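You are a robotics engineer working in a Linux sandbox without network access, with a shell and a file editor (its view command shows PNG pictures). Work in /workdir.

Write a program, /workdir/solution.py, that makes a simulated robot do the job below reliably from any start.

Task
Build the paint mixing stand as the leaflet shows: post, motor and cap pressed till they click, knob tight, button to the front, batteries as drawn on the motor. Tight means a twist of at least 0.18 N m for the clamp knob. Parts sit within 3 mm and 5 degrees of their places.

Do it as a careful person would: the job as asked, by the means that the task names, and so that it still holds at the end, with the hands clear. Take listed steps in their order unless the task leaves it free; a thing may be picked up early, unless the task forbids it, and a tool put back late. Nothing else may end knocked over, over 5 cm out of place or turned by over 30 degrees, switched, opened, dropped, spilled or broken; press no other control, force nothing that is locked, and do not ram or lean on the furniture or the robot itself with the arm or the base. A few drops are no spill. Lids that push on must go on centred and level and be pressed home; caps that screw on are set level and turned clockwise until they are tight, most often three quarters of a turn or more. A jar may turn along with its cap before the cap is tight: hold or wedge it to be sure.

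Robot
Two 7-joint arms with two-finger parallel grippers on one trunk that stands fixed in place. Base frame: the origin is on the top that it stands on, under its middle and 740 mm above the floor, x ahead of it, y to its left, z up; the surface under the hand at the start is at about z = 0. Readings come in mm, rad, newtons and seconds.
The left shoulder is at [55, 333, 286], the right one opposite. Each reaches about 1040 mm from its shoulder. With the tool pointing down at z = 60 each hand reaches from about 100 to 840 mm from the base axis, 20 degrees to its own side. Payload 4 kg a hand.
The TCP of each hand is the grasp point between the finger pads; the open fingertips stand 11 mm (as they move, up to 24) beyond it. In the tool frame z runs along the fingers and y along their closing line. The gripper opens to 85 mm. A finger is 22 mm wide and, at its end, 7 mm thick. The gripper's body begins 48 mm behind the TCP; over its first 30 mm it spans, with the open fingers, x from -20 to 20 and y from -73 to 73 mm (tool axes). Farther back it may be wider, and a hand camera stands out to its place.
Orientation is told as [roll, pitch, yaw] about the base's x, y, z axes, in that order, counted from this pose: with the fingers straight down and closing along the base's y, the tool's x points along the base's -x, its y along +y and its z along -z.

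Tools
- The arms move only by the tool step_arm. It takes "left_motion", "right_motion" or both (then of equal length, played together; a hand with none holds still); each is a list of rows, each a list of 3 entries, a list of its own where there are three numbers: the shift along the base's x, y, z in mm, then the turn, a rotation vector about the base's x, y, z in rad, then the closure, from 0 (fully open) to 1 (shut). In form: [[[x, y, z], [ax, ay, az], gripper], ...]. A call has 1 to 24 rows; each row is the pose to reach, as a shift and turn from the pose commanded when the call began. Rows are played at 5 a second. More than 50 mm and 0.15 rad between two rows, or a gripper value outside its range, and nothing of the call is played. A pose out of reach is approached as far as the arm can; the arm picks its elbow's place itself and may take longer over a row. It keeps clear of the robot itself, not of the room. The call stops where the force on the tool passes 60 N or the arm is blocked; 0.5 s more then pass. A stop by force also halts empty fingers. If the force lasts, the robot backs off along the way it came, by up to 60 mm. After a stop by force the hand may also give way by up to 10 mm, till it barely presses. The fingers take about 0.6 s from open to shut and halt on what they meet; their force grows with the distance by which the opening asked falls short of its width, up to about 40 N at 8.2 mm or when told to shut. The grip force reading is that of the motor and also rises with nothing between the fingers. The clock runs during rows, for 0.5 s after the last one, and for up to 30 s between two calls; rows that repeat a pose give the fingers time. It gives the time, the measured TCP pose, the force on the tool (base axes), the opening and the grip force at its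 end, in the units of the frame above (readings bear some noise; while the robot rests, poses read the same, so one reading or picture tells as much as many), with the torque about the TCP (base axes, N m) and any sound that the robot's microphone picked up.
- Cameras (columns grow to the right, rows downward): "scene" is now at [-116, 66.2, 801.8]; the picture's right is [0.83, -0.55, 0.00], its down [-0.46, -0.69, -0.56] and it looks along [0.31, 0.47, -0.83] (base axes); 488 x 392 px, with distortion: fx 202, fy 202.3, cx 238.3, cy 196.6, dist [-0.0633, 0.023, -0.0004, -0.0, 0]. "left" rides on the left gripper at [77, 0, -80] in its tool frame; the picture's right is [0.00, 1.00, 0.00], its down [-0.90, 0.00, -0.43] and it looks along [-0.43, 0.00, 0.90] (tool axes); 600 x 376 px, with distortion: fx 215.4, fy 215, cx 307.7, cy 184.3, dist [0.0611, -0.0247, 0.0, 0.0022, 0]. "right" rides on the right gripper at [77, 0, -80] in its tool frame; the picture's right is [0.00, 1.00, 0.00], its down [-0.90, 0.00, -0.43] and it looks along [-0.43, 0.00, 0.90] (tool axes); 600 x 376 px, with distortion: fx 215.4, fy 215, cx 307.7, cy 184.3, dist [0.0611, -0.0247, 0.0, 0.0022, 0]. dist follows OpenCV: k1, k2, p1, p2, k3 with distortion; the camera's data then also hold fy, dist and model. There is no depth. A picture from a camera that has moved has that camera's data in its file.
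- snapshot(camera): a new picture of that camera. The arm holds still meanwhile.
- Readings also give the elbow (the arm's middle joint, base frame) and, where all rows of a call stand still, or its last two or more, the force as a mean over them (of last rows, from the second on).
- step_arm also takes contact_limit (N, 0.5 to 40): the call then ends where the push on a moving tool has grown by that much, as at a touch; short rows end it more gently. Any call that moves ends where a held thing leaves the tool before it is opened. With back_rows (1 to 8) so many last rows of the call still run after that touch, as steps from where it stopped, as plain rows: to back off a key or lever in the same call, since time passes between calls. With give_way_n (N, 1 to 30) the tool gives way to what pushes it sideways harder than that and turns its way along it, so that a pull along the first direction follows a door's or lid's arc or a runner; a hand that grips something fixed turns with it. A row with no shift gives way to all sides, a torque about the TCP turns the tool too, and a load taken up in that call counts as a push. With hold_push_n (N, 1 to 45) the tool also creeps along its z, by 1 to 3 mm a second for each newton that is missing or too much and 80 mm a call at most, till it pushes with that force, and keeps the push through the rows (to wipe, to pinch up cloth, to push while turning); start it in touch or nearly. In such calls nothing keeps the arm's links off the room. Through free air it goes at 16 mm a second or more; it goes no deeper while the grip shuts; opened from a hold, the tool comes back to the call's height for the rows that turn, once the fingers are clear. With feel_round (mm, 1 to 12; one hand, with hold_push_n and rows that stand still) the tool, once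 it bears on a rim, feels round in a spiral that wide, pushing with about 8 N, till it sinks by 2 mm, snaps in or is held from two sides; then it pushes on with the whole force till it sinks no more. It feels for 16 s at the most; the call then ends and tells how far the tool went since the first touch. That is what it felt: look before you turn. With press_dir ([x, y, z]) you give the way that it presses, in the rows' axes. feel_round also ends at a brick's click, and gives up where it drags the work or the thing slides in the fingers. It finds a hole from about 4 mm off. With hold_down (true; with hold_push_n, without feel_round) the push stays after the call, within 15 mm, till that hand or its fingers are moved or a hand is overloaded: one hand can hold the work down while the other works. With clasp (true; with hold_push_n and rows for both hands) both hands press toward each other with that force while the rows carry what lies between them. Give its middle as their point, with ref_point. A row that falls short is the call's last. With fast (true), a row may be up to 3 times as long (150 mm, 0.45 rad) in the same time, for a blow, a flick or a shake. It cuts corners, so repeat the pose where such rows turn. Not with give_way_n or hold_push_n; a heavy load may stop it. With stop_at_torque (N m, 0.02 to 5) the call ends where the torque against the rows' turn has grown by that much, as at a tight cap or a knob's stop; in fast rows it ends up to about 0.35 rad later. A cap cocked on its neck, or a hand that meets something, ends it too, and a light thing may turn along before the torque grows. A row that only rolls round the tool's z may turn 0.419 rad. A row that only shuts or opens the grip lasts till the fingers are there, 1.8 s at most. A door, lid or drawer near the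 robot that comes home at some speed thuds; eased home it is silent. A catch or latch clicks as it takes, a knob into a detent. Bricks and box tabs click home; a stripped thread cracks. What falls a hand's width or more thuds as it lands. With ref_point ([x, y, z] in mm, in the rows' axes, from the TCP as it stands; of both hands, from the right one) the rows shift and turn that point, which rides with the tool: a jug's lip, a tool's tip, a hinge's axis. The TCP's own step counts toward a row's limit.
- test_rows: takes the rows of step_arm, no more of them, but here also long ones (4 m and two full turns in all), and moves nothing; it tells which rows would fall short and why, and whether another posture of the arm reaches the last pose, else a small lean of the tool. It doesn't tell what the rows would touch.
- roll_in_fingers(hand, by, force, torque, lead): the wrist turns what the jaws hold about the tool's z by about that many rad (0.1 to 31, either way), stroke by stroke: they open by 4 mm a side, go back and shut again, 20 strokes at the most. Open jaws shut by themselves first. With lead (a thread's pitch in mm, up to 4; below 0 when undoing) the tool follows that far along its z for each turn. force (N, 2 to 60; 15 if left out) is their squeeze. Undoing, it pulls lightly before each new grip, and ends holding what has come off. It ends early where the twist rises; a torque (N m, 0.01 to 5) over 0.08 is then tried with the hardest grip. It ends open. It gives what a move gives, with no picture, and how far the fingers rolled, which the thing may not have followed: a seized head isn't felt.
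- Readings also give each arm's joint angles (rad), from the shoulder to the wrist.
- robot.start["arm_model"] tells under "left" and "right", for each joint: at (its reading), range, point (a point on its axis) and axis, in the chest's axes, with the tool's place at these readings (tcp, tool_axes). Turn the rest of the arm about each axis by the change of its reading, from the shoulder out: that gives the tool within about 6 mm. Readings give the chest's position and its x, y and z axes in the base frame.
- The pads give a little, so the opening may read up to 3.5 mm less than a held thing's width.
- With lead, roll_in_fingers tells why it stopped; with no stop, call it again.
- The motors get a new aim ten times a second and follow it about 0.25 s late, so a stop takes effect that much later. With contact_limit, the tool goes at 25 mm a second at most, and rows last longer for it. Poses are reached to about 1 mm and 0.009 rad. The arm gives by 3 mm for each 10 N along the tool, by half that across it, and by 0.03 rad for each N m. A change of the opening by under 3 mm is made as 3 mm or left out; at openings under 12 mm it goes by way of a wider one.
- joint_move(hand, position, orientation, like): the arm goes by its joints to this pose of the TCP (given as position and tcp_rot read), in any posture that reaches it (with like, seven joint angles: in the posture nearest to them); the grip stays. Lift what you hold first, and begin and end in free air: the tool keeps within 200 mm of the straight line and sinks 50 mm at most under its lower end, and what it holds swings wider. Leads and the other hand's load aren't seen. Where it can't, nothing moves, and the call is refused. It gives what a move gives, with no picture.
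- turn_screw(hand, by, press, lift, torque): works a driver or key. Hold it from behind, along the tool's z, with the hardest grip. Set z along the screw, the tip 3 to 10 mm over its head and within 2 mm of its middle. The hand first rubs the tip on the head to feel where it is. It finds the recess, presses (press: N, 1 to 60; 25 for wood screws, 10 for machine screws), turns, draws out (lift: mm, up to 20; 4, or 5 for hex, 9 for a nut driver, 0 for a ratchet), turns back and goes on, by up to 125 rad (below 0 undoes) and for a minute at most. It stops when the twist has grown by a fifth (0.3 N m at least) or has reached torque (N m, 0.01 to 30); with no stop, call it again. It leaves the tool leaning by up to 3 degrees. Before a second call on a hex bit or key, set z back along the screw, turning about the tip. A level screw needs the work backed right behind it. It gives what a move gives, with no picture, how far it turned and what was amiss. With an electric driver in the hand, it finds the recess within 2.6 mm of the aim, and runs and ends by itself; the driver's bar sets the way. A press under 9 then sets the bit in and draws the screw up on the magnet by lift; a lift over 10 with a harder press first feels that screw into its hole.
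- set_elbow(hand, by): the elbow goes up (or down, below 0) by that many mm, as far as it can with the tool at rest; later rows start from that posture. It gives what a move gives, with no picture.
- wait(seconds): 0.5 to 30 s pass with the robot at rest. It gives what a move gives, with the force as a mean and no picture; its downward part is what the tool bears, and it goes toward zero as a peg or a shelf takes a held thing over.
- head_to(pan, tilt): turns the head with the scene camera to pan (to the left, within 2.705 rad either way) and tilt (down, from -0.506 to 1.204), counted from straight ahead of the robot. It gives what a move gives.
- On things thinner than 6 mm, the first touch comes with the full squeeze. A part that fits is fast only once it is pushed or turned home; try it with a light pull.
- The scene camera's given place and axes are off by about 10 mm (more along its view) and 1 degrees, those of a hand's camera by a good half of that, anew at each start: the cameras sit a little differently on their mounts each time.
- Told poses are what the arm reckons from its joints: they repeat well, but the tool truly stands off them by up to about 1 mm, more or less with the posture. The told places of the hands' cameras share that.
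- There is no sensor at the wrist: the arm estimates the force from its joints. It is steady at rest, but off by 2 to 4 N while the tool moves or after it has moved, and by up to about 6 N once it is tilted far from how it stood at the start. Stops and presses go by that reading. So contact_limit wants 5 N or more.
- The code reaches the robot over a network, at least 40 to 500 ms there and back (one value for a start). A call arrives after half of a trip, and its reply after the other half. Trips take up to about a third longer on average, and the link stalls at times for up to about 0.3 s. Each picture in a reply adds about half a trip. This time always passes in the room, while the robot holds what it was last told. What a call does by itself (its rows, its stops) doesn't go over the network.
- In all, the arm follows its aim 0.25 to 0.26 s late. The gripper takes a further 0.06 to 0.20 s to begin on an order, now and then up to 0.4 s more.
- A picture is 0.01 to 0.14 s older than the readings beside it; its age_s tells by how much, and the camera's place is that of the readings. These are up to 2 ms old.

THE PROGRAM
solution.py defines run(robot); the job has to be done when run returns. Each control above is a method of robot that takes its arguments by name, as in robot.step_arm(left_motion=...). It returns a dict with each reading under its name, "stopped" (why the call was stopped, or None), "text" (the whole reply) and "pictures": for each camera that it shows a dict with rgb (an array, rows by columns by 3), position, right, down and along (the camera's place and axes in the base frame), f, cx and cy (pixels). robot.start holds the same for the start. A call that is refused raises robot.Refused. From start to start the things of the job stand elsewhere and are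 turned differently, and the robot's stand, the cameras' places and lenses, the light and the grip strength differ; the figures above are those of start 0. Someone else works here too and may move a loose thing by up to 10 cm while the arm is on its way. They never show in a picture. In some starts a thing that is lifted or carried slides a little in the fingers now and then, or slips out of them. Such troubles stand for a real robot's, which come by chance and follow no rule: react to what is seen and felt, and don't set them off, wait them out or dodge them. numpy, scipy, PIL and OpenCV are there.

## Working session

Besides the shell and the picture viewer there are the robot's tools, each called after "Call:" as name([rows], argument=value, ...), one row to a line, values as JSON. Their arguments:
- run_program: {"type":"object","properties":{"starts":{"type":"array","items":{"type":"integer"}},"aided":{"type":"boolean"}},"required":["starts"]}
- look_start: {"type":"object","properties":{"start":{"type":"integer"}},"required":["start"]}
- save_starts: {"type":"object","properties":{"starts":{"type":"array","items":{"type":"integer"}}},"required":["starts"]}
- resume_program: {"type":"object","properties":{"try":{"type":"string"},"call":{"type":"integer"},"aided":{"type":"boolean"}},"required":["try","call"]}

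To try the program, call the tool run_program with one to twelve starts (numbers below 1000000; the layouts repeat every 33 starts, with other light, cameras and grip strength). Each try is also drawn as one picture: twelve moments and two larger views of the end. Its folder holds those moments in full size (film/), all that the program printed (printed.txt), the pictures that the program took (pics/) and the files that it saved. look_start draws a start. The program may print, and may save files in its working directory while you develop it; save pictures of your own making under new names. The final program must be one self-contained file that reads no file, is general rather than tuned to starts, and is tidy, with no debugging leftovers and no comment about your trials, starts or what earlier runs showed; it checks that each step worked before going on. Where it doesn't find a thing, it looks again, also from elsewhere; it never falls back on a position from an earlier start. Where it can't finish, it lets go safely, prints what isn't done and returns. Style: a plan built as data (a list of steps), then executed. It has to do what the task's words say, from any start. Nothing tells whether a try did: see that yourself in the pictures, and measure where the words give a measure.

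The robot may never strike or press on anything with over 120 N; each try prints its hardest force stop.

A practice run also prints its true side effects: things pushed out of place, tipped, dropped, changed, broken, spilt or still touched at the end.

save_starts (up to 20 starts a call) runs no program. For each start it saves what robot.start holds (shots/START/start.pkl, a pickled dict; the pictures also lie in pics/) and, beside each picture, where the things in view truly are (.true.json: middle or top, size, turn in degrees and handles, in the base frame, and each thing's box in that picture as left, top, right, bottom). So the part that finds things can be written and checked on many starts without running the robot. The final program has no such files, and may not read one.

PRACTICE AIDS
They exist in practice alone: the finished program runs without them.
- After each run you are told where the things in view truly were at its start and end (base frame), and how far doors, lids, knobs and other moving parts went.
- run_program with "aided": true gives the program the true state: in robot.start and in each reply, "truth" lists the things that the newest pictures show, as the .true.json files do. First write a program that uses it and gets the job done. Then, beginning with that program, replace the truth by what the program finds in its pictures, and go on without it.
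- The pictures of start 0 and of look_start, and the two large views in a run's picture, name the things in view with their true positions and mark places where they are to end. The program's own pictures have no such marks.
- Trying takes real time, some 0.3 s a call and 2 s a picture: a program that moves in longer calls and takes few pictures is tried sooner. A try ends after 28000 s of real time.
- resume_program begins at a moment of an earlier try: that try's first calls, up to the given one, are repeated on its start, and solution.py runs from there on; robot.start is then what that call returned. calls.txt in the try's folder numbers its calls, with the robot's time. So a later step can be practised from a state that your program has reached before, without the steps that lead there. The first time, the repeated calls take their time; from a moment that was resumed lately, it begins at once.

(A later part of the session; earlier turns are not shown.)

```bash
cd /workdir && cat src/h_plan.py
```

```text
# ----------------------------------------------------------------------------
# Planning: paths, places to look from, grips
# ----------------------------------------------------------------------------

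LEAST_SLACK, LEAST_ROOM = 0.1, 1.5
APPROACHES = ((7.0, False), (7.0, True), (4.0, False), (4.0, True))
STAND_OFF = 75.0
LEVELS, OVERHEAD = (0, 120, 200, 260, 330, 400, 470), 200
GLIDE_HEIGHTS, BOWS, AMPLE_ROOM = (0, 15, 30, 60, 90, 135), (0, 50, -50, 100, -100), 21
HIGH, TUCKED = (0.15, 0, 1.45, 0, 1.54), (-0.3, 0, 1.9, 0, 1.54)
ASIDES = ((0, 0), (70, 0), (-70, 0), (0, 70), (0, -70), (60, 60), (60, -60))
PARKING = {'left': (150, 690, 390), 'right': (320, -600, 390)}


@dataclass
class Hold:
    """A pose of the tool at a part, with the opening to come or go with and the pose to come from or go to."""
    tool: np.ndarray
    opening: float
    stand_off: np.ndarray


@dataclass
class Carry:
    """One hand's way with a part, from picking it up to putting it down."""
    hand: Hand
    grip: Grip
    pick: Hold
    place: Hold
    merit: float

    @property
    def goal(self):
        return self.place.tool @ inverse(self.grip.tool)


def stand_off(tool, upward, distance):
    return raised(tool, distance) if upward else tool @ shift(z=-distance)


def hold_at(tool, width, approach):
    finger_gap, upward = APPROACHES[approach]
    return Hold(tool, width + 2 * finger_gap, stand_off(tool, upward, STAND_OFF))


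def height_to_clear(world, kind, T):
    """How far a part at pose T has to rise to be clear of what it stands in or among."""
    heights = np.arange(30, 181, 10)
    room = kind.cloud.clearance(np.array([raised(T, h) for h in heights]), world.distance, 15)
    return float(heights[np.argmax(room >= min(12, room.max()))])


class Reach:
    """What one hand can do in a world, the other hand being parked or in the posture given."""

    def __init__(self, hand, other, world, posture=None):
        self.hand, self.chain = hand, hand.chain
        self.world = world.among(other.chain.spheres(parked(other) if posture is None else posture))

    def slack(self, tools):
        q, reached = self.chain.postures(tools)
        return q, np.where(reached, self.chain.slack(q), -1.0)

    def room(self, tools, q, opening, load=None, enough=12.0):
        """The least clearance of the gripper, the arm and the load (a kind and its grasp) at each tool pose."""
        least = gripper_cloud(round(min(opening, FULL_OPENING))).clearance(tools, self.world.distance, enough)
        links = self.chain.links(q)
        away = self.world.distance(links[:, 2:].reshape(-1, 3), LINK_RADIUS + enough, TRUNK)
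        least = np.minimum(least, away.reshape(len(q), -1).min(1) - LINK_RADIUS)
        hand = HAND_SPHERES[:, :3] @ tools[:, :3, :3].transpose(0, 2, 1) + tools[:, None, :3, 3]
        own = np.linalg.norm(hand[:, :, None] - links[:, None, :5], axis=-1) - HAND_SPHERES[:, 3:] - LINK_RADIUS
        least = np.minimum(least, own.min((1, 2)) + 10)
        if load:
            least = np.minimum(least, load[0].cloud.clearance(tools @ load[1], self.world.distance, enough))
        return least

    def allows(self, tools, opening, load=None, room=LEAST_ROOM):
        """Whether the hand reaches all these poses with some room to spare."""
        q, slack = self.slack(tools)
        return slack.min() > 0.05 and self.room(tools, q, opening, load).min() > room

    def rise(self, start, level, aside):
        """Poses from start, after a step aside, up to a level as far as the arm can; a stretched arm draws in."""
        step = line(start, shift(*aside) @ start) if any(aside) else start[None]
        tools = np.array([raised(step[-1], h) for h in np.arange(0, max(level - start[2, 3], 0) + 1, 15)])
        wrist = wrist_of(tools) - self.chain.shoulder
        reach = max(np.linalg.norm(wrist[0]), 690)
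        allowed = np.sqrt(np.maximum(reach ** 2 - wrist[:, 2] ** 2, 0)) / np.linalg.norm(wrist[:, :2], axis=1)
        tools[:, :2, 3] -= wrist[:, :2] * np.maximum(1 - allowed, 0)[:, None]
        tools = np.concatenate([step[:-1], tools])
        q, slack = self.slack(tools)
        fine = (slack >= min(slack[0], 0.15) - 0.03) & (np.abs(q - q[0]).max(1) < 2)
        count = max(int(np.cumprod(fine).sum()), 1)
        return tools[:count], q[:count]

    def way_up(self, start, level, opening, load, asides):
        """The rise from start that ends with the most room, or None if each would touch something."""
        best, best_room = None, -np.inf
        for aside in asides:
            tools, q = self.rise(start, level, aside)
            room = self.room(tools, q, opening, load, 25)
            if room.min() >= min(room[0], 6) - 2 and room[-1] > best_room + 3:
                best, best_room = (tools, q), room[-1]
            if best_room > AMPLE_ROOM:
                break
        return best

    def by_joints(self, A, B, corners, level):
        """The poses and postures from A to B when the joints turn evenly from corner to corner."""
        q = np.concatenate([np.linspace(a, b, 2 + int(np.abs(a - b).max() / 0.05))[k > 0:]
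                            for k, (a, b) in enumerate(zip(corners, corners[1:]))])
        tools = self.chain.forward(q)[0]
        tools[0], tools[-1] = A, B
        return self.followed(kept_level(tools)) if level else (tools, q)

    def followed(self, tools):
        """The poses with their postures, or None if the arm cannot go along them."""
        q, slack = self.slack(tools)
        return (tools, q) if slack[1:-1].min(initial=1) >= 0.05 and np.abs(np.diff(q, axis=0)).max() < 1 else None

    def swings(self, A, B, qa, qb, level):
        """Ways from A to B by turning the joints: straight, or by a high posture halfway."""
        yield self.by_joints(A, B, [qa, qb], level)
        yield self.by_joints(A, B, [qa, folded((qa + qb) / 2, HIGH), qb], level)

    def tucks(self, A, B, qa, qb, level):
        """The way from A to B with the hand drawn in close to its shoulder."""
        yield self.by_joints(A, B, [qa, folded(qa, TUCKED), folded(qb, TUCKED), qb], level)

    def glides(self, A, B, qa, qb, level):
        """Ways from A to B at their own height: straight, or bowed to a side."""
        way, side = self.by_joints(A, B, [qa, qb], level), unit(np.cross(B[:3, 3] - A[:3, 3], Z) + 1e-6)
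        for bow in BOWS if way else ():
            tools, share = way[0].copy(), np.linspace(0, 1, len(way[0]))[:, None]
            tools[:, :3, 3] = A[:3, 3] + share * (B[:3, 3] - A[:3, 3]) + bow * np.sin(math.pi * share) * side
            yield self.followed(tools) if len(tools) > 5 or not bow else None

    def crossings(self, start, goal, opening, load, wrist, ways_across, asides, levels):
        """Legs up from start to each of the levels, across and down to goal, with the room at each pose across."""
        tried = set()
        for level in levels:
            ways = [self.way_up(end, level, opening, load, asides) for end in (start, goal)]
            if None in ways:
                continue
            (up, qu), (down, qd) = ways
            if (up.tobytes(), down.tobytes()) in tried:
                continue
            tried.add((up.tobytes(), down.tobytes()))
            if wrist is not None:
                qu[:, 6] += np.rint((wrist - qu[0, 6]) / (2 * math.pi)) * 2 * math.pi
            for across, q in filter(None, ways_across(up[-1], down[-1], qu[-1], qd[-1], load and load[0].level)):
                yield [up, across, down[::-1]], self.room(across, q, opening, load, 25)

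    def path(self, start, goal, opening, load=None, wrist=None, least=11.0):
        """Legs of poses that lead from start to goal clear of everything, or None.

        An empty hand goes over the tops of all loose things where it can, as they may have been moved."""
        lowest = 0 if load or gap(start, goal)[0] < 40 else OVERHEAD
        best, best_room = None, least - 3
        levels = sorted(LEVELS, key=lambda level: level < lowest)
        for ways_across, asides in ((self.swings, ASIDES[:1]), (self.swings, ASIDES), (self.tucks, ASIDES)):
            for legs, room in self.crossings(start, goal, opening, load, wrist, ways_across, asides, levels):
                if room.min() > best_room + 3:
                    best, best_room = legs, room.min()
                if best_room > AMPLE_ROOM:
                    break
            if best_room > 11:
                break
        return best

    def low_path(self, start, goal, opening, load, wrist=None, heights=GLIDE_HEIGHTS):
        """Legs that keep a load as low as there is room for, so that it cannot fall far; or None."""
        levels = (0, *np.add(max(start[2, 3], goal[2, 3]), heights))
        for legs, room in self.crossings(start, goal, opening, load, wrist, self.glides, ASIDES[:1], levels):
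            if room.min() > (np.clip(room[[0, -1]].min() - 1, 11, AMPLE_ROOM) if load[0].level else AMPLE_ROOM):
                return legs
        return None

    def rate(self, kind, T, tools, widths):
        """How good each tool pose is for taking or leaving a part at T, and the best of the APPROACHES to it."""
        lift = height_to_clear(self.world, kind, T)
        merit, approach = np.full(len(tools), -np.inf), np.zeros(len(tools), int)
        slack, q = np.ones(len(tools)), np.zeros((len(tools), 7))

        def reachable(stage, at):
            there, here = self.slack(stage[at])
            return np.where(np.abs(there - q[at]).max(1) < 2, here, -1)

        def narrowed(at, room, stages, opening):
            for stage in stages:
                if len(at):
                    room[at] = np.minimum(room[at], self.room(stage[at], q[at], opening))
                    at = at[room[at] > LEAST_ROOM]
            return at

        at = np.flatnonzero(tools[:, 2, 2] < 0.1)
        if len(at):
            q[at], slack[at] = self.slack(tools[at])
        for width in np.unique(widths[at]):
            room = np.full(len(tools), 12.0)
            stages = [tools, raised(tools, lift / 2), raised(tools, lift)]
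            fine = narrowed(at[(widths[at] == width) & (slack[at] > LEAST_SLACK)], room, stages, width)
            if len(fine):
                slack[fine] = np.minimum(slack[fine], reachable(stages[-1], fine))
            for k, (finger_gap, upward) in enumerate(APPROACHES):
                stages = [stand_off(tools, upward, distance) for distance in (0, 15, 40, STAND_OFF)]
                wide, free = width + 2 * finger_gap, np.minimum(room, finger_gap + 3)
                left = fine[(slack[fine] > LEAST_SLACK) & (merit[fine] < 2.3)]
                if upward:
                    left = left[tools[left, 2, 2] > -0.99]
                    for stage in stages[1:]:
                        left = left[gripper_cloud(round(wide)).clearance(
                            inverse(T) @ stage[left], lambda points, _: distance_to(kind.solids, points), 2) > 1]
                left = narrowed(left, free, stages, wide)
                if len(left):
                    least = np.minimum(slack[left], reachable(stages[-1], left))
                    value = (4 - 6 / (free[left] + 1) - 0.2 / (np.maximum(least, 0) + 0.05)
                             - 1.6 * np.abs(1 + tools[left, 2, 2]) ** 0.7 - 0.3 * upward)
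                    better = (value > merit[left]) & (least > LEAST_SLACK)
                    merit[left[better]], approach[left[better]] = value[better], k
        return merit, approach


def vantages(point, distance):
    """Poses of the tool whose camera has a point in the clear part of its picture."""
    tools = np.array([tool_pose((0, 0, 0), yaw, pitch) for yaw in range(0, 360, 30) for pitch in (-28, -14, 0, 18)])
    cameras = tools @ CAMERA_MOUNT
    sights = unit(cameras[:, :3, 2] - 0.25 * cameras[:, :3, 1])
    tools[:, :3, 3] = point - distance * sights - cameras[:, :3, 3]
    return tools, sights


def folded(q, posture):
    """A posture of the middle joints, with the first and the last joint as in q."""
    return np.r_[q[0], posture, q[6]]


def kept_level(tools):
    """The same path of the wrist, the tool only turning about the vertical."""
    turned = tools[:, :3, :3] @ tools[0, :3, :3].T
    yaw = np.unwrap(np.arctan2(turned[:, 1, 0] - turned[:, 0, 1], turned[:, 0, 0] + turned[:, 1, 1]))
    level = np.array([turn(Z, math.degrees(a)) @ tools[0] for a in yaw])
    rest = rotation_between(level[-1], tools[-1])
    level = np.array([nudge(np.r_[0, 0, 0, rest * t]) @ T for t, T in zip(np.linspace(0, 1, len(level)), level)])
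    level[:, :3, 3] = wrist_of(tools) + level[:, :3, 2] * WRIST_BEHIND
    return level


def parked(hand):
    """The posture in which a hand waits, its wrist rolled as it is now."""
    q = hand.chain.postures(tool_pose(PARKING[hand.side], 90)[None])[0][0]
    q[6] = np.clip(hand.joints[6], -2.4, 2.4)
    return q


class Stop:
    """A part at rest in a world, and how well each hand and grip could hold it there."""

    def __init__(self, reaches, kind, T, wanted):
        self.reaches, self.kind, self.pose = reaches, kind, T
        self.tools = T @ kind.spins @ np.array([grip.tool for grip in kind.grips])[:, None]
        self.merit = np.full((len(reaches),) + self.tools.shape[:2], -np.inf)
        self.approach = np.zeros(self.merit.shape, int)
        widths = np.array([grip.width for grip in kind.grips])
        for k, (reach, mine) in enumerate(zip(reaches, np.broadcast_to(wanted, self.merit.shape[:2]))):
            if mine.any():
                rated = reach.rate(kind, T, self.tools[mine].reshape(-1, 4, 4), np.repeat(widths[mine], kind.symmetry))
                self.merit[k, mine], self.approach[k, mine] = (a.reshape(-1, kind.symmetry) for a in rated)
        self.best = self.merit.max(2) - [grip.cost for grip in kind.grips]

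    def hold(self, hand, grip, spin=None):
        """The hold by a hand and a grip at one of the part's spins, or at the best one."""
        spin = np.argmax(self.merit[hand, grip]) if spin is None else spin
        return hold_at(self.tools[grip, spin], self.kind.grips[grip].width, self.approach[hand, grip, spin])

    def lifted(self, hand, hold):
        return raised(hold.tool, height_to_clear(self.reaches[hand].world, self.kind, self.pose))

    def pairs(self, other, hand, grip):
        """A few unlike pairs of holds here and at the other stop: good ones with little roll of the wrist between."""
        here, there = (stop.reaches[hand].slack(stop.tools[grip])[0][:, 6] for stop in (self, other))
        merits = self.merit[hand, grip][:, None] + other.merit[hand, grip] - 0.1 * np.abs(here[:, None] - there)
        for _ in range(4):
            for a, b in leaders(merits, 1):
                yield self.hold(hand, grip, a), other.hold(hand, grip, b)
                merits[np.ix_(np.abs(here - here[a]) < 0.6, np.abs(there - there[b]) < 0.6)] = -np.inf

    def carry_to(self, other):
        """The best carry to the other stop for which there is a path, a low one for what may spill; or None."""
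        merits = weaker(self.best, other.best)
        trials = [(functools.partial(Reach.low_path, heights=GLIDE_HEIGHTS[:3]), 10)] if self.kind.level else []
        for path, count in trials + [(Reach.path, 3)]:
            for hand, k in leaders(merits, count):
                reach, grip = other.reaches[hand], self.kind.grips[k]
                for pick, place in self.pairs(other, hand, k):
                    ends = self.lifted(hand, pick), other.lifted(hand, place)
                    if path(reach, *ends, grip.width, (self.kind, inverse(grip.tool))):
                        return Carry(reach.hand, grip, pick, place, merits[hand, k])
        return None


def weaker(a, b):
    """The merit of doing two things, one after the other."""
    return 0.8 * np.minimum(a, b) + 0.2 * np.maximum(a, b)


def leaders(merits, count):
    """The indexes of the highest finite merits."""
    return [np.unravel_index(index, merits.shape)
            for index in np.argsort(-merits.ravel())[:min(count, np.isfinite(merits).sum())]]


def reaches_in(hands, world):
    return [Reach(hand, other, world) for hand, other in (hands, hands[::-1])]


def ease_of_taking(hands, world, thing):
    """The merit of the best hold on a thing from which it can be carried off."""
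    stop = Stop(reaches_in(hands, world.without(thing)), thing.kind, thing.pose, True)
    for hand, k in leaders(stop.best, 4):
        grip, away = thing.kind.grips[k], tool_pose(PARKING[hands[hand].side], 90)
        for spin, in leaders(stop.merit[hand, k], 2):
            lifted = stop.lifted(hand, stop.hold(hand, k, spin))
            if stop.reaches[hand].path(lifted, away, grip.width, (thing.kind, inverse(grip.tool)), least=18):
                return stop.best[hand, k]
    return -np.inf


def rests_between(kind, start, target):
    """Groups of rests by way of which a part can be turned from one pose to another, the last group first."""
    def like(T):
        return [rest for rest in kind.rests if ((rest @ kind.spins)[:, 2, :3] @ T[2, :3]).max() > 0.9]

    cosine = (start @ kind.spins)[:, 2, :3] @ target[2, :3]
    lying = [rest for rest in kind.rests if abs(rest[2, 2]) < 0.5]
    return list(filter(None, [like(target), lying if cosine.max() < -0.5 else [], like(start) if cosine.max() < 0.9 else []]))


def burden(merit):
    """What a carry costs: one for the lift itself, and more the less merit it has."""
    return 1 + 0.4 * np.maximum(3.3 - merit, 0) ** 2


def best_route(source, layers, ends, carries):
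    """The cost and the carries of the best route from the source, by layers of stops, to one of the priced ends.

    The last layer comes first. Carries between stops are looked for only as they are needed, and are kept."""
    for _ in range(25 if ends else 0):
        costs, following = dict(ends), {}
        for layer in layers + [[source]]:
            ahead = list(costs)
            best, onward = np.array([stop.best for stop in ahead]), np.array(list(costs.values()))
            for stop in layer:
                total = burden(weaker(stop.best, best).max((1, 2))) + onward
                total[[carries.get((stop, other), True) is None for other in ahead]] = np.inf
                if np.isfinite(total.min()):
                    costs[stop], following[stop] = total.min(), ahead[np.argmin(total)]
        route, stop = [], source
        while stop in following and all(route):
            way = stop, following[stop]
            if way not in carries:
                carries[way] = stop.carry_to(following[stop])
            route, stop = route + [carries[way]], following[stop]
        if all(route):
            return costs.get(source, np.inf), route
    return np.inf, []


def plan_carries(hands, world, thing, target, later=None, shunned=()):
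    """The carries that bring a thing to its target, by way of free spots where it must; [] if there is no way.

    With later, a world to come, they end at a free spot from which one carry will do in that world."""
    kind = thing.kind
    now, then = (reaches_in(hands, each.without(thing)) for each in (world, later or world))
    source = Stop(now, kind, thing.pose, [[(hand, grip) not in shunned for grip in kind.grips] for hand in hands])
    goal = Stop(then, kind, target, [grip.fits for grip in kind.grips])
    least = burden(source.best.max()) + burden(goal.best.max())
    if not np.isfinite(least):
        return []
    spots = world.plus(*(later.things if later else ())).without(thing).free_spots(8)
    groups = [[shift(*spot) @ turn(Z, yaw) @ rest for spot in spots for rest in rests
               for yaw in range(0, 360 // kind.symmetry if abs(rest[2, 2]) > 0.99 else 360, 30)]
              for rests in rests_between(kind, thing.pose, target)]
    layers, ends, carries = [], {goal: 0.0}, {}
    if later:
        merits = [(T, weaker(Stop(then, kind, T, np.isfinite(goal.best)).best, goal.best).max()) for T in groups.pop(0)]
        ends = {Stop(now, kind, T, True): burden(merit) for T, merit in merits if np.isfinite(merit)}
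    cost, route = best_route(source, layers, ends, carries)
    for poses in groups:
        if cost < least + 1.5 * (len(layers) + bool(later)):
            break
        layers.append([Stop(now, kind, T, True) for T in poses])
        cost, route = best_route(source, layers, ends, carries)
    return route
```

```bash
cd /workdir && cat src/m_bench.py
```

```text
# ----------------------------------------------------------------------------
# At the bench: getting about, keeping track of things, carrying them
# ----------------------------------------------------------------------------

KIT = [BASE, HOLDER, ARM, MOTOR, BEAKER, POST, CAP, KNOB, WHISK, BATTERY, BATTERY]
SWEEP = {'right': [(515, -150, 180), (515, 70, 180), (300, -130, 90), (150, -50, 180), (230, -130, 0), (230, 110, 0)],
         'left': [(100, 560, 270), (130, 580, 200), (515, 540, 180), (515, 300, 180), (170, 130, 200), (330, 380, 90),
                  (330, 300, 270), (230, 560, 330)]}
SWEEP_HEIGHT, SWEEP_TURNS = 320, (0, 35, -35)
SEARCH_RANGE = 220.0

# How a load may lie in the fingers: the doubt in it, mm sunk, mm aside, sigma in the tool frame, pixels to search.
FIRM, PIVOTED, SLID = (1.2, 0.4, 0.9, 0.4, 0.7, 0.8), (1.2, 0.4, 0.9, 0.4, 3, 0.8), (6, 0.6, 6, 0.8, 12, 1.5)
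GRASP_GUESSES = ([(doubt, sunk, 0, FIRM, (5, 3, 2, 2)) for doubt, sunk in ((0, 0), (0.03, 3), (0.05, 6))]
                 + [(0.04, 0, 0, PIVOTED, (5, 3, 2, 2)), (0.12, 0, 0, SLID, (24, 16, 10, 6, 4, 2.5, 2))])
SLIP_GUESSES = [(0.15, sunk, aside, SLID, (10, 6, 4, 2.5, 2)) for sunk in (-7, 0, 8, 16, 24) for aside in (-10, 0, 10)]
LEAST_SUPPORT = 0.36


class Bench:
    def __init__(self, robot):
        self.link = Link(robot)
        self.hands = [Hand(self.link, 'left'), Hand(self.link, 'right')]
        self.eyes = Eyes(self.link, self.hands)
        self.world = World([], Clutter.unknown())
        self.astray, self.fallen = [], set()
        self.alarms = collections.Counter()

    # Getting about

    def other(self, hand):
        return self.hands[1 - self.hands.index(hand)]

    def reach(self, hand):
        return Reach(hand, self.other(hand), self.world.without(hand.load and hand.load.thing))

    def park(self, hand):
        goal = hand.chain.forward(parked(hand)[None])[0][0]
        if gap(hand.tool, goal)[0] > 30:
            other = self.other(hand)
            self.go_by(Reach(hand, other, self.world, other.joints), goal, FULL_OPENING)

    def travel(self, hand, goal, opening=None):
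        self.park(self.other(hand))
        self.go_by(self.reach(hand), goal, hand.asked if opening is None else opening)

    def go_by(self, reach, goal, opening):
        hand = reach.hand
        load = hand.load and (hand.load.thing.kind, hand.load.grasp)
        widest = max(opening, hand.opening)
        self.straighten(reach, widest, load)
        way = hand.aim, goal, widest, load, hand.joints[6]
        legs = (load and reach.low_path(*way)) or reach.path(*way, least=3)
        if legs is None:
            raise Setback(f'the {hand.side} hand has no clear path')
        pace = 0.5 if load and load[0].level else 1.0
        if opening != hand.asked:
            expect_free(hand.follow(legs[:1], pace))
            hand.asked, legs = opening, legs[1:]
        expect_free(hand.follow(legs, pace))
        self.straighten(reach, widest, load)
        if gap(hand.tool, goal)[0] > 3 or gap(hand.tool, goal)[1] > 1.5:
            expect_free(hand.go(goal, 0.5))
        if gap(hand.tool, goal)[0] > 8:
            raise Setback(f'the {hand.side} hand fell short')

    @staticmethod
    def straighten(reach, opening, load):
        """Brings the arm back into its usual posture where it has drifted from it and there is room to."""
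        hand = reach.hand
        q = hand.chain.postures(hand.aim[None])[0][0]
        if abs(hand.joints[2]) < 0.45 or hand.chain.slack(q[None])[0] < 0 or (load and load[0].level):
            return
        way = np.linspace(hand.joints, q, 16)
        if reach.room(hand.chain.forward(way)[0], way, opening, load, 30).min() > 25:
            turned = Rotation.from_matrix(hand.aim[:3, :3] @ TOOL_DOWN).as_euler('xyz')
            with contextlib.suppress(Setback):
                hand.command('joint_move', position=hand.aim[:3, 3].tolist(), orientation=turned.tolist(), like=q.tolist())

    # Looking

    def look_at(self, hand, point, distance, earlier=(), along=np.zeros(3)):
        """A picture of a point, from a side unlike those of the earlier views and along a wanted way; or None."""
        tools, sights = vantages(point, distance)
        reach = self.reach(hand)
        q, slack = reach.slack(tools)
        merit = np.where((slack > 0.2) & (reach.room(tools, q, FULL_OPENING, enough=25) > 20), 0.0, -np.inf)
        merit += 4 * sights @ along - 0.08 * np.abs(q - hand.joints).max(1)
        for view in earlier:
            merit -= 0.25 / (0.1 + np.linalg.norm(sights - unit(point - view.camera[:3, 3]), axis=1))
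            merit -= 0.3 * np.maximum(tools[:, :3, 1] @ view.camera[:3, 0], 0)
        for k in np.argsort(-merit)[:min(3, np.isfinite(merit).sum())]:
            if reach.path(hand.aim, tools[k], FULL_OPENING, None, hand.joints[6]):
                self.travel(hand, tools[k], FULL_OPENING)
                return self.eyes.snap(hand)
        return None

    def looks(self, point, distance, count, hands=None, along=np.zeros(3)):
        """Takes up to so many pictures of a point, one after the other, with the nearer hand where it can."""
        views = []
        for hand in hands or sorted(self.hands, key=lambda hand: np.linalg.norm(hand.tool[:3, 3] - point)):
            while len(views) < count and (view := self.look_at(hand, point, distance, views, along)):
                views.append(view)
                yield view
        if not views:
            raise Setback('there is no place to look from')

    def sweep(self, turned):
        """Pictures of the whole table from high above."""
        views = []
        for hand in self.hands[::-1]:
            for x, y, yaw in SWEEP[hand.side]:
                with contextlib.suppress(Setback):
                    self.travel(hand, tool_pose((x, y, SWEEP_HEIGHT), yaw + turned), FULL_OPENING)
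                    views.append(self.eyes.snap(hand))
        return views

    # Keeping track

    @property
    def base(self):
        return next((thing for thing in self.world.things if thing.kind is BASE), None)

    def loads(self):
        return [hand.load.thing for hand in self.hands if hand.load]

    def missing(self):
        present = collections.Counter(thing.kind for thing in self.world.things)
        return list((collections.Counter(KIT) - present).elements())

    def survey(self):
        """Finds the kit and all that stands round it, and calibrates the cameras on it."""
        things = self.world.things = []
        for turned in SWEEP_TURNS:
            views = self.sweep(turned)
            if len({view.side for view in views}) < len(self.hands):
                continue
            self.eyes.learn_table(views)
            if not self.base:
                find([BASE], views, things, (100, -300), (500, 640))
                if not self.base:
                    continue
                self.base.fitted = True
                self.eyes.calibrate(views, things)
                find([LEAFLET], views, things, self.base.middle[:2] + (0, -400), self.base.middle[:2] + (450, 400))
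            find(self.missing(), views, things, GRID_LOW, GRID_HIGH)
            self.eyes.calibrate(views, things)
            self.world.clutter = carve(views, things)
            if not self.missing():
                break
        if not self.base:
            raise Setback('the base is not to be seen')
        for hand in self.hands:
            with contextlib.suppress(Setback):
                views += self.looks(self.base.middle, 270, 3, [hand])
        self.eyes.calibrate(views, things)

    def lose(self, thing, why):
        """Notes that a thing has to be looked for; what is fitted is looked for by its base."""
        self.alarms[thing.kind] += 1
        self.astray.append(self.base if thing.fitted else thing)
        raise Setback(why)

    def look_round(self, thing):
        """Looks for a thing that is astray round where it was."""
        views = list(self.looks(np.r_[thing.middle[:2], min(thing.middle[2], 60)], 360, 4))
        self.astray = [other for other in self.astray if other is not thing]
        self.review(views, thing)

    def search(self):
        """Looks for all that is astray or missing: round where it was, all over the table, and at last closely."""
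        known = list(self.world.things)
        while self.astray:
            self.look_round(self.astray[0])
        for turned in SWEEP_TURNS:
            if self.missing():
                self.fallen.update(self.missing())
                views = self.sweep(turned)
                find(self.missing(), views, self.world.things, GRID_LOW, GRID_HIGH, fallen=self.fallen)
                self.world.clutter = carve(views, self.world.things)
        for thing in [thing for thing in self.world.things if thing not in known and thing.kind in self.fallen]:
            lacking = self.missing().count(thing.kind)
            self.review(list(self.looks(thing.middle, 190, 4)), thing, 100)
            if self.missing().count(thing.kind) > lacking:
                self.world.things.append(thing)

    def review(self, views, sought, within=SEARCH_RANGE):
        """Finds the sought thing in fresh views, and with it any other that they show to have moved."""
        things, centre = self.world.things, sought.middle[:2]
        low, high = centre - within, centre + within
        gone = [thing for thing in things if not thing.fitted and thing.kind in KIT
                and (thing is sought or bareness(thing, views, things) > 0.3)]
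        things[:] = [thing for thing in things if thing not in gone]
        if sought is self.base:
            loose = [thing for thing in things if not thing.fitted]
            found = identify(BASE, [sought.pose] + Census(views, low, high).guesses(BASE, loose, 4), views, loose)
            move = found.pose @ inverse(sought.pose) if found else np.eye(4)
            for thing in things:
                thing.pose = move @ thing.pose if thing.fitted else thing.pose
        find(self.missing(), views, things, low, high, gone, self.fallen)

    def confirm(self, thing, view):
        """Measures a thing anew in a view; it is lost if it is not there."""
        things, before = self.world.things, thing.middle
        near, support, count = measure(thing, [view], things, on_table(1.5, 2), (5, 3, 2, 2))
        far, rival, _ = measure(thing, [view], things, on_table(8, 10), (20, 13, 8, 5, 3, 2))
        if count > 4:
            thing.pose, support = (far, rival) if rival > support + 0.12 else (near, support)
            if support < 0.6 and count > 40:
                thing.pose, support = second_opinion(thing, [view], things, support)
            if np.linalg.norm(thing.middle - before) > 8 or support < LEAST_SUPPORT / (1 + self.alarms[thing.kind] / 2):
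                self.lose(thing, f'the {thing.kind.name} is not where it was')

    def confirm_stand(self, views):
        """Measures the base and all that is fitted on it anew; it is lost if it is not there."""
        things = self.world.without(*self.loads()).things
        poses, support = measure_stand(self.base, views, things, on_table(1.5, 1), (8, 5, 3, 2, 2))
        if support < 0.5:
            far, rival = measure_stand(self.base, views, things, on_table(8, 6), (24, 16, 10, 6, 4, 2.5, 2))
            if rival > support + 0.12:
                poses, support = far, rival
        if support < LEAST_SUPPORT / (1 + self.alarms[BASE] / 2):
            self.lose(self.base, 'the stand is not where it was')
        for thing, T in poses.items():
            thing.pose = T

    def watch(self, view):
        """Makes sure that no loose thing has left the place where a view should show it."""
        for thing in self.world.without(*self.loads()).things:
            if thing.kind in KIT and (thing is self.base or not thing.fitted) and self.alarms[thing.kind] < 2:
                if bareness(thing, [view], self.world.things) > 0.55:
                    self.lose(thing, f'the {thing.kind.name} has been moved')

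    def weigh_up(self, hand):
        """Measures how the load lies in the fingers. Returns the picture taken, with the load blocked out."""
        view, load = self.eyes.snap(hand), hand.load
        thing, things = load.thing, self.world.things
        thing.pose = view.tool @ load.grasp
        if not hand.holding:
            raise Setback(f'the {thing.kind.name} has slipped out')
        fits = []
        for guesses in (GRASP_GUESSES, SLIP_GUESSES):
            for doubt, sunk, aside, sigma, reaches in guesses:
                start = shift(*aside * X - sunk * view.tool[2, :3]) @ load.expected
                grasp, support = measure_held(thing, start, view, things, sigma, reaches)
                fits.append((support - doubt, grasp))
            support, load.grasp = max(fits, key=lambda fit: fit[0])
            if support > 0.5:
                break
        if support > fits[0][0] + 0.04:
            load.expected = load.grasp
        thing.pose = view.tool @ load.grasp
        view.block_out(thing.hulls())
        if support < 0.25 or abs(hand.opening - load.carry.grip.width) > 4:
            raise Setback(f'the {thing.kind.name} is not held as it should be')
        return view

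    # Carrying

    def grasp(self, carry, thing):
        hand, grip = carry.hand, carry.grip
        thing.pose = carry.pick.tool @ inverse(grip.tool)
        way_in = inverse(carry.pick.tool) @ carry.pick.stand_off
        self.travel(hand, carry.pick.stand_off, carry.pick.opening)
        try:
            for share in (0.4, 0.0):
                view = self.eyes.snap(hand)
                self.watch(view)
                self.confirm(thing, view)
                if hand.go(thing.pose @ grip.tool @ blend(np.eye(4), way_in, share), contact_limit=9):
                    self.lose(thing, f'the hand met something on its way to the {thing.kind.name}')
            hand.open_to(grip.width - thing.kind.squeeze)
            if abs(hand.opening - grip.width) > 4 or not hand.holding:
                self.lose(thing, f'the grip on the {thing.kind.name} reads {hand.opening:.1f} mm')
        except Setback:
            hand.open_to(carry.pick.opening)
            hand.go(carry.pick.stand_off, 0.5)
            raise
        hand.load = Load(thing, inverse(grip.tool), inverse(grip.tool), thing.pose, carry)

    def take(self, carry, thing):
        self.grasp(carry, thing)
        height = height_to_clear(self.world.without(thing), thing.kind, thing.pose)
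        expect_free(carry.hand.go(raised(carry.hand.aim, height), 0.5))
        self.weigh_up(carry.hand)

    def bring_over(self, hand, goal):
        thing = hand.load.thing
        height = height_to_clear(self.world.without(thing), thing.kind, goal)
        self.travel(hand, raised(goal, height) @ inverse(hand.load.grasp))

    def release(self, hand, hold):
        hand.load = None
        hand.open_to(hold.opening)
        expect_free(hand.go(hand.aim @ inverse(hold.tool) @ hold.stand_off, 0.6))

    def put_down(self, hand, goal, hold, checks=True):
        """Stands or lays the load at a goal, feeling for what is to bear it."""
        load = hand.load
        self.bring_over(hand, goal)
        with contextlib.nullcontext() if checks else contextlib.suppress(Setback):
            self.watch(self.weigh_up(hand))
        if hand.go(raised(goal, 6) @ inverse(load.grasp), 0.5, contact_limit=8) is None:
            hand.go(raised(goal, -1.5) @ inverse(load.grasp), 0.04, contact_limit=5)
        if not hand.holding:
            raise Setback(f'the {load.thing.kind.name} has slipped out')
        if (hand.tool @ load.grasp)[2, 3] > goal[2, 3] + 8 and checks:
            hand.go(raised(hand.aim, 25), 0.4)
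            raise Setback(f'something is in the way of the {load.thing.kind.name}')
        load.thing.pose = goal
        self.release(hand, hold)
        self.confirm(load.thing, self.eyes.snap(hand))

    def set_aside(self, hand):
        """Puts the load back where it came from or, if the hand has no room there, on a free spot."""
        load, reach = hand.load, self.reach(hand)
        kind, spun = load.thing.kind, pose(axes=load.origin[:3, :3])
        rest = max(kind.rests, key=lambda rest: rest[2, :3] @ spun[2, :3])
        goals = [load.origin @ spin for spin in kind.spins]
        goals += [shift(*spot) @ turn(Z, yaw) @ rest for spot in reach.world.free_spots(8) for yaw in range(0, 360, 30)]
        tools = np.array(goals) @ inverse(load.grasp)
        merit, approach = np.array([reach.rate(kind, goal, tool[None], np.array([load.carry.grip.width]))
                                    for goal, tool in zip(goals, tools)])[..., 0].T
        merit[:kind.symmetry] += 2
        merit[0] += 1
        best = int(np.argmax(merit))
        hold = hold_at(tools[best], load.carry.grip.width, int(approach[best]))
        self.fallen.add(kind)
        self.put_down(hand, goals[best], hold, checks=False)
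        self.astray.append(load.thing)

    def lose_hold(self, hand, load):
        """Notes where a load that has left the hand may lie."""
        hand.load, load.thing.pose = None, hand.tool @ load.grasp
        self.world.things.remove(load.thing)
        self.astray.append(load.thing)
        self.fallen.add(load.thing.kind)
        hand.open_to(load.carry.pick.opening)

    def empty_hands(self):
        """Puts down what a hand still holds."""
        for hand in self.hands:
            if hand.load and hand.holding:
                self.set_aside(hand)
            elif hand.load:
                self.lose_hold(hand, hand.load)
```

```bash
cd /workdir && cat src/n_fitting.py src/y_job.py; cat dev/mk.sh dev/sum.sh; grep -n "holds(\|holding" src/*
```

```text
# ----------------------------------------------------------------------------
# Fitting a held part
# ----------------------------------------------------------------------------

PECKS = [(0, 0), (0, 0)] + sorted(((0.6 * i, 0.55 * j) for i in range(-5, 6) for j in range(-2, 3)
                                   if 0 < math.hypot(i / 5, j / 2.4) <= 1), key=lambda aside: math.hypot(aside[0], 2 * aside[1]))
PUSHES = (8, 15, 25, 35, 45)
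KNOB_TWIST, KNOB_PITCH, WOUND_BACK = 0.33, 1.0, 1.0


class Fitting:
    """The load of a hand on its way into the seat of a step."""

    def __init__(self, job, hand, step):
        self.job, self.hand, self.load, self.step = job, hand, hand.load, step
        self.spin = inverse(job.seat_of(step)) @ hand.load.carry.goal

    @property
    def goal(self):
        return self.job.seat_of(self.step) @ self.spin

    @property
    def proud(self):
        """How far the part stands over its seat."""
        return (self.hand.tool @ self.load.grasp)[2, 3] - self.goal[2, 3]

    @property
    def clicked(self):
        return self.job.link.clicks > 0

    def tool_at(self, height, aside=(0, 0)):
        """The tool's pose with the part at a height, and aside: across and along the fingers' closing line."""
        tool = raised(self.goal, height) @ inverse(self.load.grasp)
        closing = unit(tool[:3, 1] * (1, 1, 0))
        return shift(*aside[0] * np.cross(closing, Z) + aside[1] * closing) @ tool

    def hold_on(self):
        if not self.hand.holding:
            raise Setback(f'the {self.step.name} has slipped out')

    def check_grasp(self):
        """Makes sure that the part, as it now lies in the fingers, can still be fitted."""
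        askew = gap(self.load.grasp, inverse(self.load.carry.grip.tool))[1]
        tools = np.array([self.tool_at(height) for height in (0, self.step.entry, self.step.entry + 35)])
        if askew > self.step.askew or not self.job.reach(self.hand).allows(tools, self.hand.opening, room=-1.5):
            raise Setback(f'the {self.step.name} has shifted in the fingers')

    def aim(self):
        """Measures the seat from both sides of the part and from just over it."""
        job, hand, views = self.job, self.hand, []
        over = self.tool_at(self.step.entry + 35)
        expect_free(hand.go(over, 0.5))
        for side in (1, -1):
            for aside in (over @ shift(y=side * distance) for distance in (40, 22)):
                if job.reach(hand).allows(line(over, aside), hand.opening, (self.step.kind, self.load.grasp), 8):
                    expect_free(hand.go(aside, 0.5))
                    views.append(job.weigh_up(hand))
                    break
        job.confirm_stand(views or [job.weigh_up(hand)])
        self.check_grasp()
        over, near = (self.tool_at(self.step.entry + height) for height in (35, 7))
        expect_free(hand.follow([line(hand.aim, over), line(over, near)], 0.5))
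        job.confirm_stand(views + [job.weigh_up(hand)])
        self.check_grasp()

    def approach(self):
        self.check_grasp()
        self.job.bring_over(self.hand, self.goal)
        self.aim()
        self.job.link.clicks = 0

    def enter(self):
        """Lowers the part till its seat guides it; where it meets a rim, it feels round or pecks for the way in."""
        hand, step = self.hand, self.step
        rim = step.entry
        for k, aside in enumerate(PECKS):
            expect_free(hand.go(self.tool_at(rim + 3, aside), 0.2))
            if k in (1, 10):
                self.aim()
                expect_free(hand.go(self.tool_at(rim + 3, aside), 0.2))
            for height, pace in ((min(rim, step.guided) - 1, 0.05), (-1.5, 0.07)):
                if hand.go(self.tool_at(height, aside), pace, contact_limit=6):
                    break
            self.hold_on()
            if self.proud > step.guided:
                hand.press(12, 5, feel_round=3) if step.feel else hand.press(7, 5)
                self.hold_on()
            if self.proud <= step.guided or self.clicked:
                return
            rim = min(self.proud, step.entry + 2)
            if step.feel and k > 3:
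                break
        raise Setback(f'the {step.name} does not find its way in')

    def press(self):
        """Pushes the part down to its seat, no harder than it takes."""
        for force in (force for force in PUSHES if force <= self.step.push):
            if self.proud > 1.2:
                self.hand.press(force, 8)
                self.hold_on()
        if self.proud > 2.8:
            self.job.weigh_up(self.hand)
        if self.proud > 2.8:
            raise Setback(f'the {self.step.name} stays {self.proud:.1f} mm over its seat')

    def click(self):
        """Pushes the part harder and harder till it is heard to snap in."""
        for force in PUSHES[1:]:
            if not self.clicked and self.proud > -4:
                self.hand.press(force, 10)
                self.hold_on()
        if not self.clicked:
            raise Setback(f'the {self.step.name} does not click')

    def wind_back(self):
        """Turns the open hand about the part's axis till the wrist has room for long clockwise strokes."""
        hand, middle = self.hand, raised(self.goal, max(self.proud, 0))
        now = math.degrees(rotation_between(self.tool_at(0), hand.tool)[2])
        back = math.degrees(max(WOUND_BACK + hand.chain.roll_sense * hand.joints[6], 0))
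        arc = [middle @ turn(Z, now + angle) @ self.load.carry.grip.tool for angle in np.linspace(0, back, 40)]
        expect_free(hand.follow([line(hand.aim, arc[0]), np.array(arc)], 0.8))

    def tighten(self):
        """Screws the part down till its twist is reached."""
        hand = self.hand
        hand.press(5, 8)
        self.hold_on()
        hand.load = None
        hand.open_to(self.load.carry.place.opening)
        for _ in range(12):
            self.wind_back()
            stopped = hand.command('roll_in_fingers', by=8, force=20, torque=KNOB_TWIST, lead=KNOB_PITCH)['stopped'] or ''
            hand.asked = hand.opening
            if 'nothing' in stopped or np.linalg.norm(hand.tool[:2, 3] - self.goal[:2, 3]) > 4:
                self.job.lose(self.job.base, f'the hand has come off the {self.step.name}')
            if 'torque asked' in stopped:
                return
        raise Setback(f'the {self.step.name} does not get tight')

    def back_out(self):
        """Lifts a part that could not be fitted clear of its seat, or leaves it if it is no longer held."""
        hand, job = self.hand, self.job
        if hand.load and hand.holding:
            hand.go(raised(hand.aim, max(self.step.entry + 25 - self.proud, 0)), 0.2)
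        elif gap(hand.tool, self.tool_at(0))[0] < self.step.entry + 45:
            job.lose_hold(hand, self.load)
            job.release(hand, self.load.carry.place)
# ----------------------------------------------------------------------------
# The job
# ----------------------------------------------------------------------------

@dataclass
class Step:
    """A part, its seat on an earlier part, and how it is made fast there.

    It can first meet a rim at entry mm over its seat, and is guided from guided mm down. It meets its seat at its
    pivot, with some play. It may lie askew in the fingers by so many degrees. With feel it may be rubbed on a rim to
    find its way in. With drawn, its parent's label tells which way up it goes. It may clamp an earlier part."""
    name: str
    kind: Kind
    parent: str
    seat: np.ndarray
    finish: Callable
    entry: float
    guided: float
    pivot: tuple = (0, 0, 0)
    play: tuple = (0.25, 0.25, 0.3, 0.4, 0.4, 0.5)
    askew: float = 15.0
    push: float = 45.0
    feel: bool = False
    drawn: bool = False
    clamps: str = None


PLAN = [
    Step('post', POST, 'base', shift(-60, 0, 18), Fitting.click, entry=30, guided=25, pivot=(0, 0, 15)),
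    Step('beaker', BEAKER, 'base', shift(40, 0, 18), Fitting.press, entry=8, guided=4, push=8,
         play=(1, 1, 0.3, 0.2, 0.2, 0.1)),
    Step('arm', ARM, 'post', shift(50.3, 0, 110), Fitting.press, entry=26, guided=9, push=15,
         pivot=(-50.3, 0, 0), play=(0.3, 0.3, 0.5, 1, 3, 1.5)),
    Step('knob', KNOB, 'post', shift(0, 0, 124.3), Fitting.tighten, entry=12, guided=8.5, askew=4, clamps='arm'),
    Step('whisk', WHISK, 'arm', shift(49.5, 0, -97.5), Fitting.press, entry=118, guided=8, push=15,
         pivot=(0, 0, 118), play=(1, 1, 0.5, 1, 1, 0.1)),
    Step('motor', MOTOR, 'arm', shift(49.5, 0, 14.3), Fitting.click, entry=30, guided=4, feel=True, askew=6,
         play=(0.3, 0.3, 0.4, 0.6, 0.6, 1.5)),
    Step('left battery', BATTERY, 'motor', shift(-8.3, 0, 64.3), Fitting.press, entry=38, guided=28, push=35,
         pivot=(0, 0, 38), drawn=True),
    Step('right battery', BATTERY, 'motor', shift(8.3, 0, 64.3), Fitting.press, entry=38, guided=28, push=35,
         pivot=(0, 0, 38), drawn=True),
    Step('cap', CAP, 'motor', shift(0, 0, 93.5), Fitting.click, entry=21, guided=5.5, feel=True, askew=6),
]
ATTEMPTS, SEARCHES = 16, 3
CLAMPED_PLAY = (0.3, 0.3, 0.3, 0.4, 0.4, 1.5)
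LABEL_DEPTH, LABEL_ENDS = 13.0, (86.5, 73.5)


class Job(Bench):
    def __init__(self, robot):
        super().__init__(robot)
        self.built, self.ways_up = {}, {}
        self.shunned = set()

    def seat_of(self, step):
        if step.parent in self.built:
            parent = self.built[step.parent].pose
        else:
            parent = self.seat_of(next(earlier for earlier in PLAN if earlier.name == step.parent))
        pivot = shift(*step.pivot)
        return upright(parent @ step.seat @ pivot) @ inverse(pivot) @ self.ways_up.get(step.name, UPRIGHT)

    def remaining(self):
        return [step for step in PLAN if step.name not in self.built]

    def parts(self):
        """The loose thing for each remaining step that has one: of several, the one that is the right way up."""
        parts = {}
        for step in self.remaining():
            loose = [thing for thing in self.world.things
                     if thing.kind is step.kind and not thing.fitted and thing not in parts.values()]
            if loose:
                parts[step.name] = max(loose, key=lambda thing: thing.pose[2, 2] * self.seat_of(step)[2, 2])
        return parts

    def world_at(self, step):
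        """The world as it will be when a step's turn comes."""
        earlier, parts = self.remaining()[:[other.name for other in self.remaining()].index(step.name)], self.parts()
        return self.world.without(*(parts.get(other.name) for other in earlier)).plus(
            *(Thing(other.kind, self.seat_of(other), True) for other in earlier))

    # Reading the label

    def read_label(self, steps):
        """Reads from the label on their parent's front which way up the steps' parts go."""
        parent = self.built[steps[0].parent]
        patch = np.array([(x, 0, z) for x in (-1.5, 0, 1.5) for z in (-1, 0, 1)])
        ends = np.array([[patch + (step.seat[0, 3], -LABEL_DEPTH, z) for z in LABEL_ENDS] for step in steps])
        for view in self.looks(apply(parent.pose, ends).mean((0, 1, 2)), 150, 4, along=parent.pose[:3, 1]):
            self.confirm_stand([view])
            uv, seen = view.project(apply(parent.pose, ends))
            upper, lower = view.sample(tones(view), uv)[..., 1].mean(2).T
            if seen.all() and np.abs(upper - lower).min() > 0.15:
                self.ways_up.update({step.name: UPRIGHT if redder > 0 else END_OVER_END
                                     for step, redder in zip(steps, upper - lower)})
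                return
        raise Setback(f'the drawing on the front of the {parent.kind.name} cannot be read')

    # Fetching

    def move_early(self, step):
        """Moves a later step's part to where it can be fetched from when its turn comes. Returns whether it could."""
        thing = self.parts()[step.name]
        carries = plan_carries(self.hands, self.world, thing, self.seat_of(step), self.world_at(step))
        for carry in carries:
            self.take(carry, thing)
            self.put_down(carry.hand, carry.goal, carry.place)
        return bool(carries)

    def look_ahead(self):
        """Gets those parts out now that the growing stand would hem in."""
        for step in self.remaining()[1:]:
            thing = self.parts().get(step.name)
            if thing and not step.drawn and step.kind not in IN_HOLDER:
                now, then = (ease_of_taking(self.hands, world, thing) for world in (self.world, self.world_at(step)))
                if then < min(now - 0.3, 1.2):
                    self.move_early(step)

    def make_room(self, step, thing):
        """Moves a loose part that keeps the hands from a thing. Returns whether there was one."""
        parts = self.parts()
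        for later in self.remaining()[1:]:
            other = parts.get(later.name)
            if other and other.kind is not WHISK and np.linalg.norm(other.middle - thing.middle) < 200:
                if plan_carries(self.hands, self.world.without(other), thing, self.seat_of(step)) and self.move_early(later):
                    return True
        return False

    def fetch(self, step):
        """Gets the step's part into a hand, held so that it can be fitted. Returns that carry."""
        thing = self.parts().get(step.name)
        if thing is None:
            raise Setback(f'the {step.name} is not to be seen')
        for _ in range(6):
            carries = plan_carries(self.hands, self.world, thing, self.seat_of(step), shunned=self.shunned)
            if carries:
                carry = carries[0]
                if self.alarms[thing.kind]:
                    self.shunned.add((carry.hand, carry.grip))
                self.take(carry, thing)
                self.shunned.clear()
                if len(carries) == 1:
                    return carry
                self.put_down(carry.hand, carry.goal, carry.place)
            elif self.shunned:
                self.shunned.clear()
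            elif not self.make_room(step, thing):
                break
        self.lose(thing, f'there is no way to bring the {step.name} to its place')

    # Building

    def seated(self, step, thing):
        """Puts a thing into a step's seat, as the program has it."""
        way_up = self.ways_up.get(step.name, UPRIGHT)
        thing.joint = Joint(self.built[step.parent], step.seat @ way_up, apply(inverse(way_up), step.pivot), step.play)
        thing.pose = self.seat_of(step)
        return thing

    def fit(self, step, carry, stages):
        """Takes the held part through the stages and its finish, and lets go of it."""
        thing, fitting = carry.hand.load.thing, Fitting(self, carry.hand, step)
        try:
            for stage in stages + [step.finish]:
                stage(fitting)
        except Setback:
            fitting.back_out()
            raise
        thing.fitted, self.built[step.name] = True, self.seated(step, thing)
        if step.clamps:
            self.built[step.clamps].joint.play = CLAMPED_PLAY
        self.release(carry.hand, carry.place)

    def inspect(self, step, hand):
        """Makes sure by eye that a part has stayed in its seat."""
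        thing, views = self.built[step.name], []
        for view in itertools.chain([self.eyes.snap(hand)], self.looks(thing.middle, 220, 3)):
            views.append(view)
            if abs(height_over_seat(thing, views, self.world.things)) < 4:
                return
        del self.built[step.name]
        thing.fitted = False
        self.fallen.add(step.kind)
        self.lose(thing, f'the {step.name} is not in its seat')

    def look_in_seat(self, step):
        """The step's part, if it has been lost at its seat and is seen to stand in it; or None."""
        thing, world = self.seated(step, Thing(step.kind, UPRIGHT)), self.world
        lost = [other for other in self.astray
                if other.kind is step.kind and math.dist(other.middle[:2], thing.middle[:2]) < 80]
        if not (lost and self.alarms[step.kind] < 3 if self.astray else step.kind in self.missing()):
            return None
        self.world = world.plus(Thing(step.kind, raised(thing.pose, step.guided)))
        try:
            views = list(self.looks(thing.middle, 220, 3))
        finally:
            self.world = world
        self.confirm_stand(views)
        heights = np.arange(0, min(step.entry, 40) + 1, 4)
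        height = height_over_seat(self.seated(step, thing), views, world.without(*lost).things, heights)
        if math.isinf(height):
            return None
        thing.pose = raised(thing.pose, max(height, 0))
        self.world, self.astray = world.without(*lost).plus(thing), [other for other in self.astray if other not in lost]
        return thing

    def resume(self, step, thing):
        """Takes hold of a part that stands in its seat's mouth and finishes it, without lifting it out."""
        kind, seat = step.kind, self.seat_of(step)
        height = thing.pose[2, 3] - seat[2, 3]
        stop = Stop(reaches_in(self.hands, self.world.without(thing)), kind, seat, [grip.fits for grip in kind.grips])
        for hand, k in leaders(stop.best, 1):
            place = stop.hold(hand, k)
            pick = Hold(raised(place.tool, height), place.opening, raised(place.stand_off, height))
            carry = Carry(self.hands[hand], kind.grips[k], pick, place, stop.best[hand, k])
            self.grasp(carry, thing)
            return self.fit(step, carry, [Fitting.enter] if height > step.guided + 2 else [])
        self.lose(thing, f'there is no way to take hold of the {step.name}')

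    def attempt(self, step):
        self.empty_hands()
        if step.name in self.built:
            return
        if self.base in self.astray:
            self.look_round(self.base)
        if step.drawn and step.name not in self.ways_up:
            self.read_label([other for other in PLAN if other.drawn])
        if thing := self.look_in_seat(step):
            return self.resume(step, thing)
        if self.astray or self.missing():
            self.search()
        self.look_ahead()
        carry = self.fetch(step)
        self.fit(step, carry, [Fitting.approach, Fitting.enter])
        self.inspect(step, carry.hand)

    def perform(self, step):
        """Returns whether the step could be done."""
        self.link.clicks = fruitless = 0
        for _ in range(ATTEMPTS):
            try:
                self.attempt(step)
                return True
            except (Setback, ValueError) as setback:
                print(f'{step.name}: {setback}')
            fruitless += step.kind in self.missing() and not self.astray
            if fruitless == SEARCHES:
                break
        return False

    def withdraw(self):
        """Puts down what is held and takes both hands out of the way."""
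        with contextlib.suppress(Setback):
            self.empty_hands()
        for hand in self.hands:
            with contextlib.suppress(Setback):
                if not hand.load:
                    self.park(hand)

    def build(self):
        try:
            self.survey()
            self.built['base'] = self.base
            for step in PLAN:
                if not self.perform(step):
                    break
        except Setback as setback:
            print(setback)
        self.withdraw()


def run(robot):
    job = Job(robot)
    job.build()
    undone = [step.name for step in job.remaining()]
    print('Not done: ' + ', '.join(undone) if undone else 'The paint mixing stand is built.')
#!/bin/bash
# mk.sh "python settings" [extra file] [checkpoint]
cd /workdir; (for f in src/[a-y]_*.py; do cat $f; echo; echo; done; echo "RESUME=None;LAST=99"; echo "$1"; cat dev/truth.py dev/aided.py $2
[ -n "$3" ] && python -c "import zlib,base64;print('RESUME=',base64.b64encode(zlib.compress(open('$3','rb').read())))") > solution.py; true
#!/bin/bash
# sum.sh NNN : short summary of a run
for d in $(ls -d /workdir/runs/$1_start* | sort -V); do echo "== $(basename $d) $(grep -h '^#' $d/log.txt | tail -1 | cut -d' ' -f1,2) $(tail -1 $d/log.txt | cut -c1-40)"; grep -h "^PRINT\|REFUSED\|LOGERR" $d/log.txt | cut -c7-130 | uniq -c | sed 's/^ *//' | head -${2:-12}; grep -A30 Traceback $d/printed.txt | tail -4; done
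src/g_hand.py:87:    def holding(self):
src/g_hand.py:134:                if abs(self.opening - opening) < 1.5 or (self.holding and self.read('finger_force') > 4):
src/m_bench.py:239:        if not hand.holding:
src/m_bench.py:273:            if abs(hand.opening - grip.width) > 4 or not hand.holding:
src/m_bench.py:305:        if not hand.holding:
src/m_bench.py:343:            if hand.load and hand.holding:
src/n_fitting.py:38:        if not self.hand.holding:
src/n_fitting.py:143:        if hand.load and hand.holding:
```

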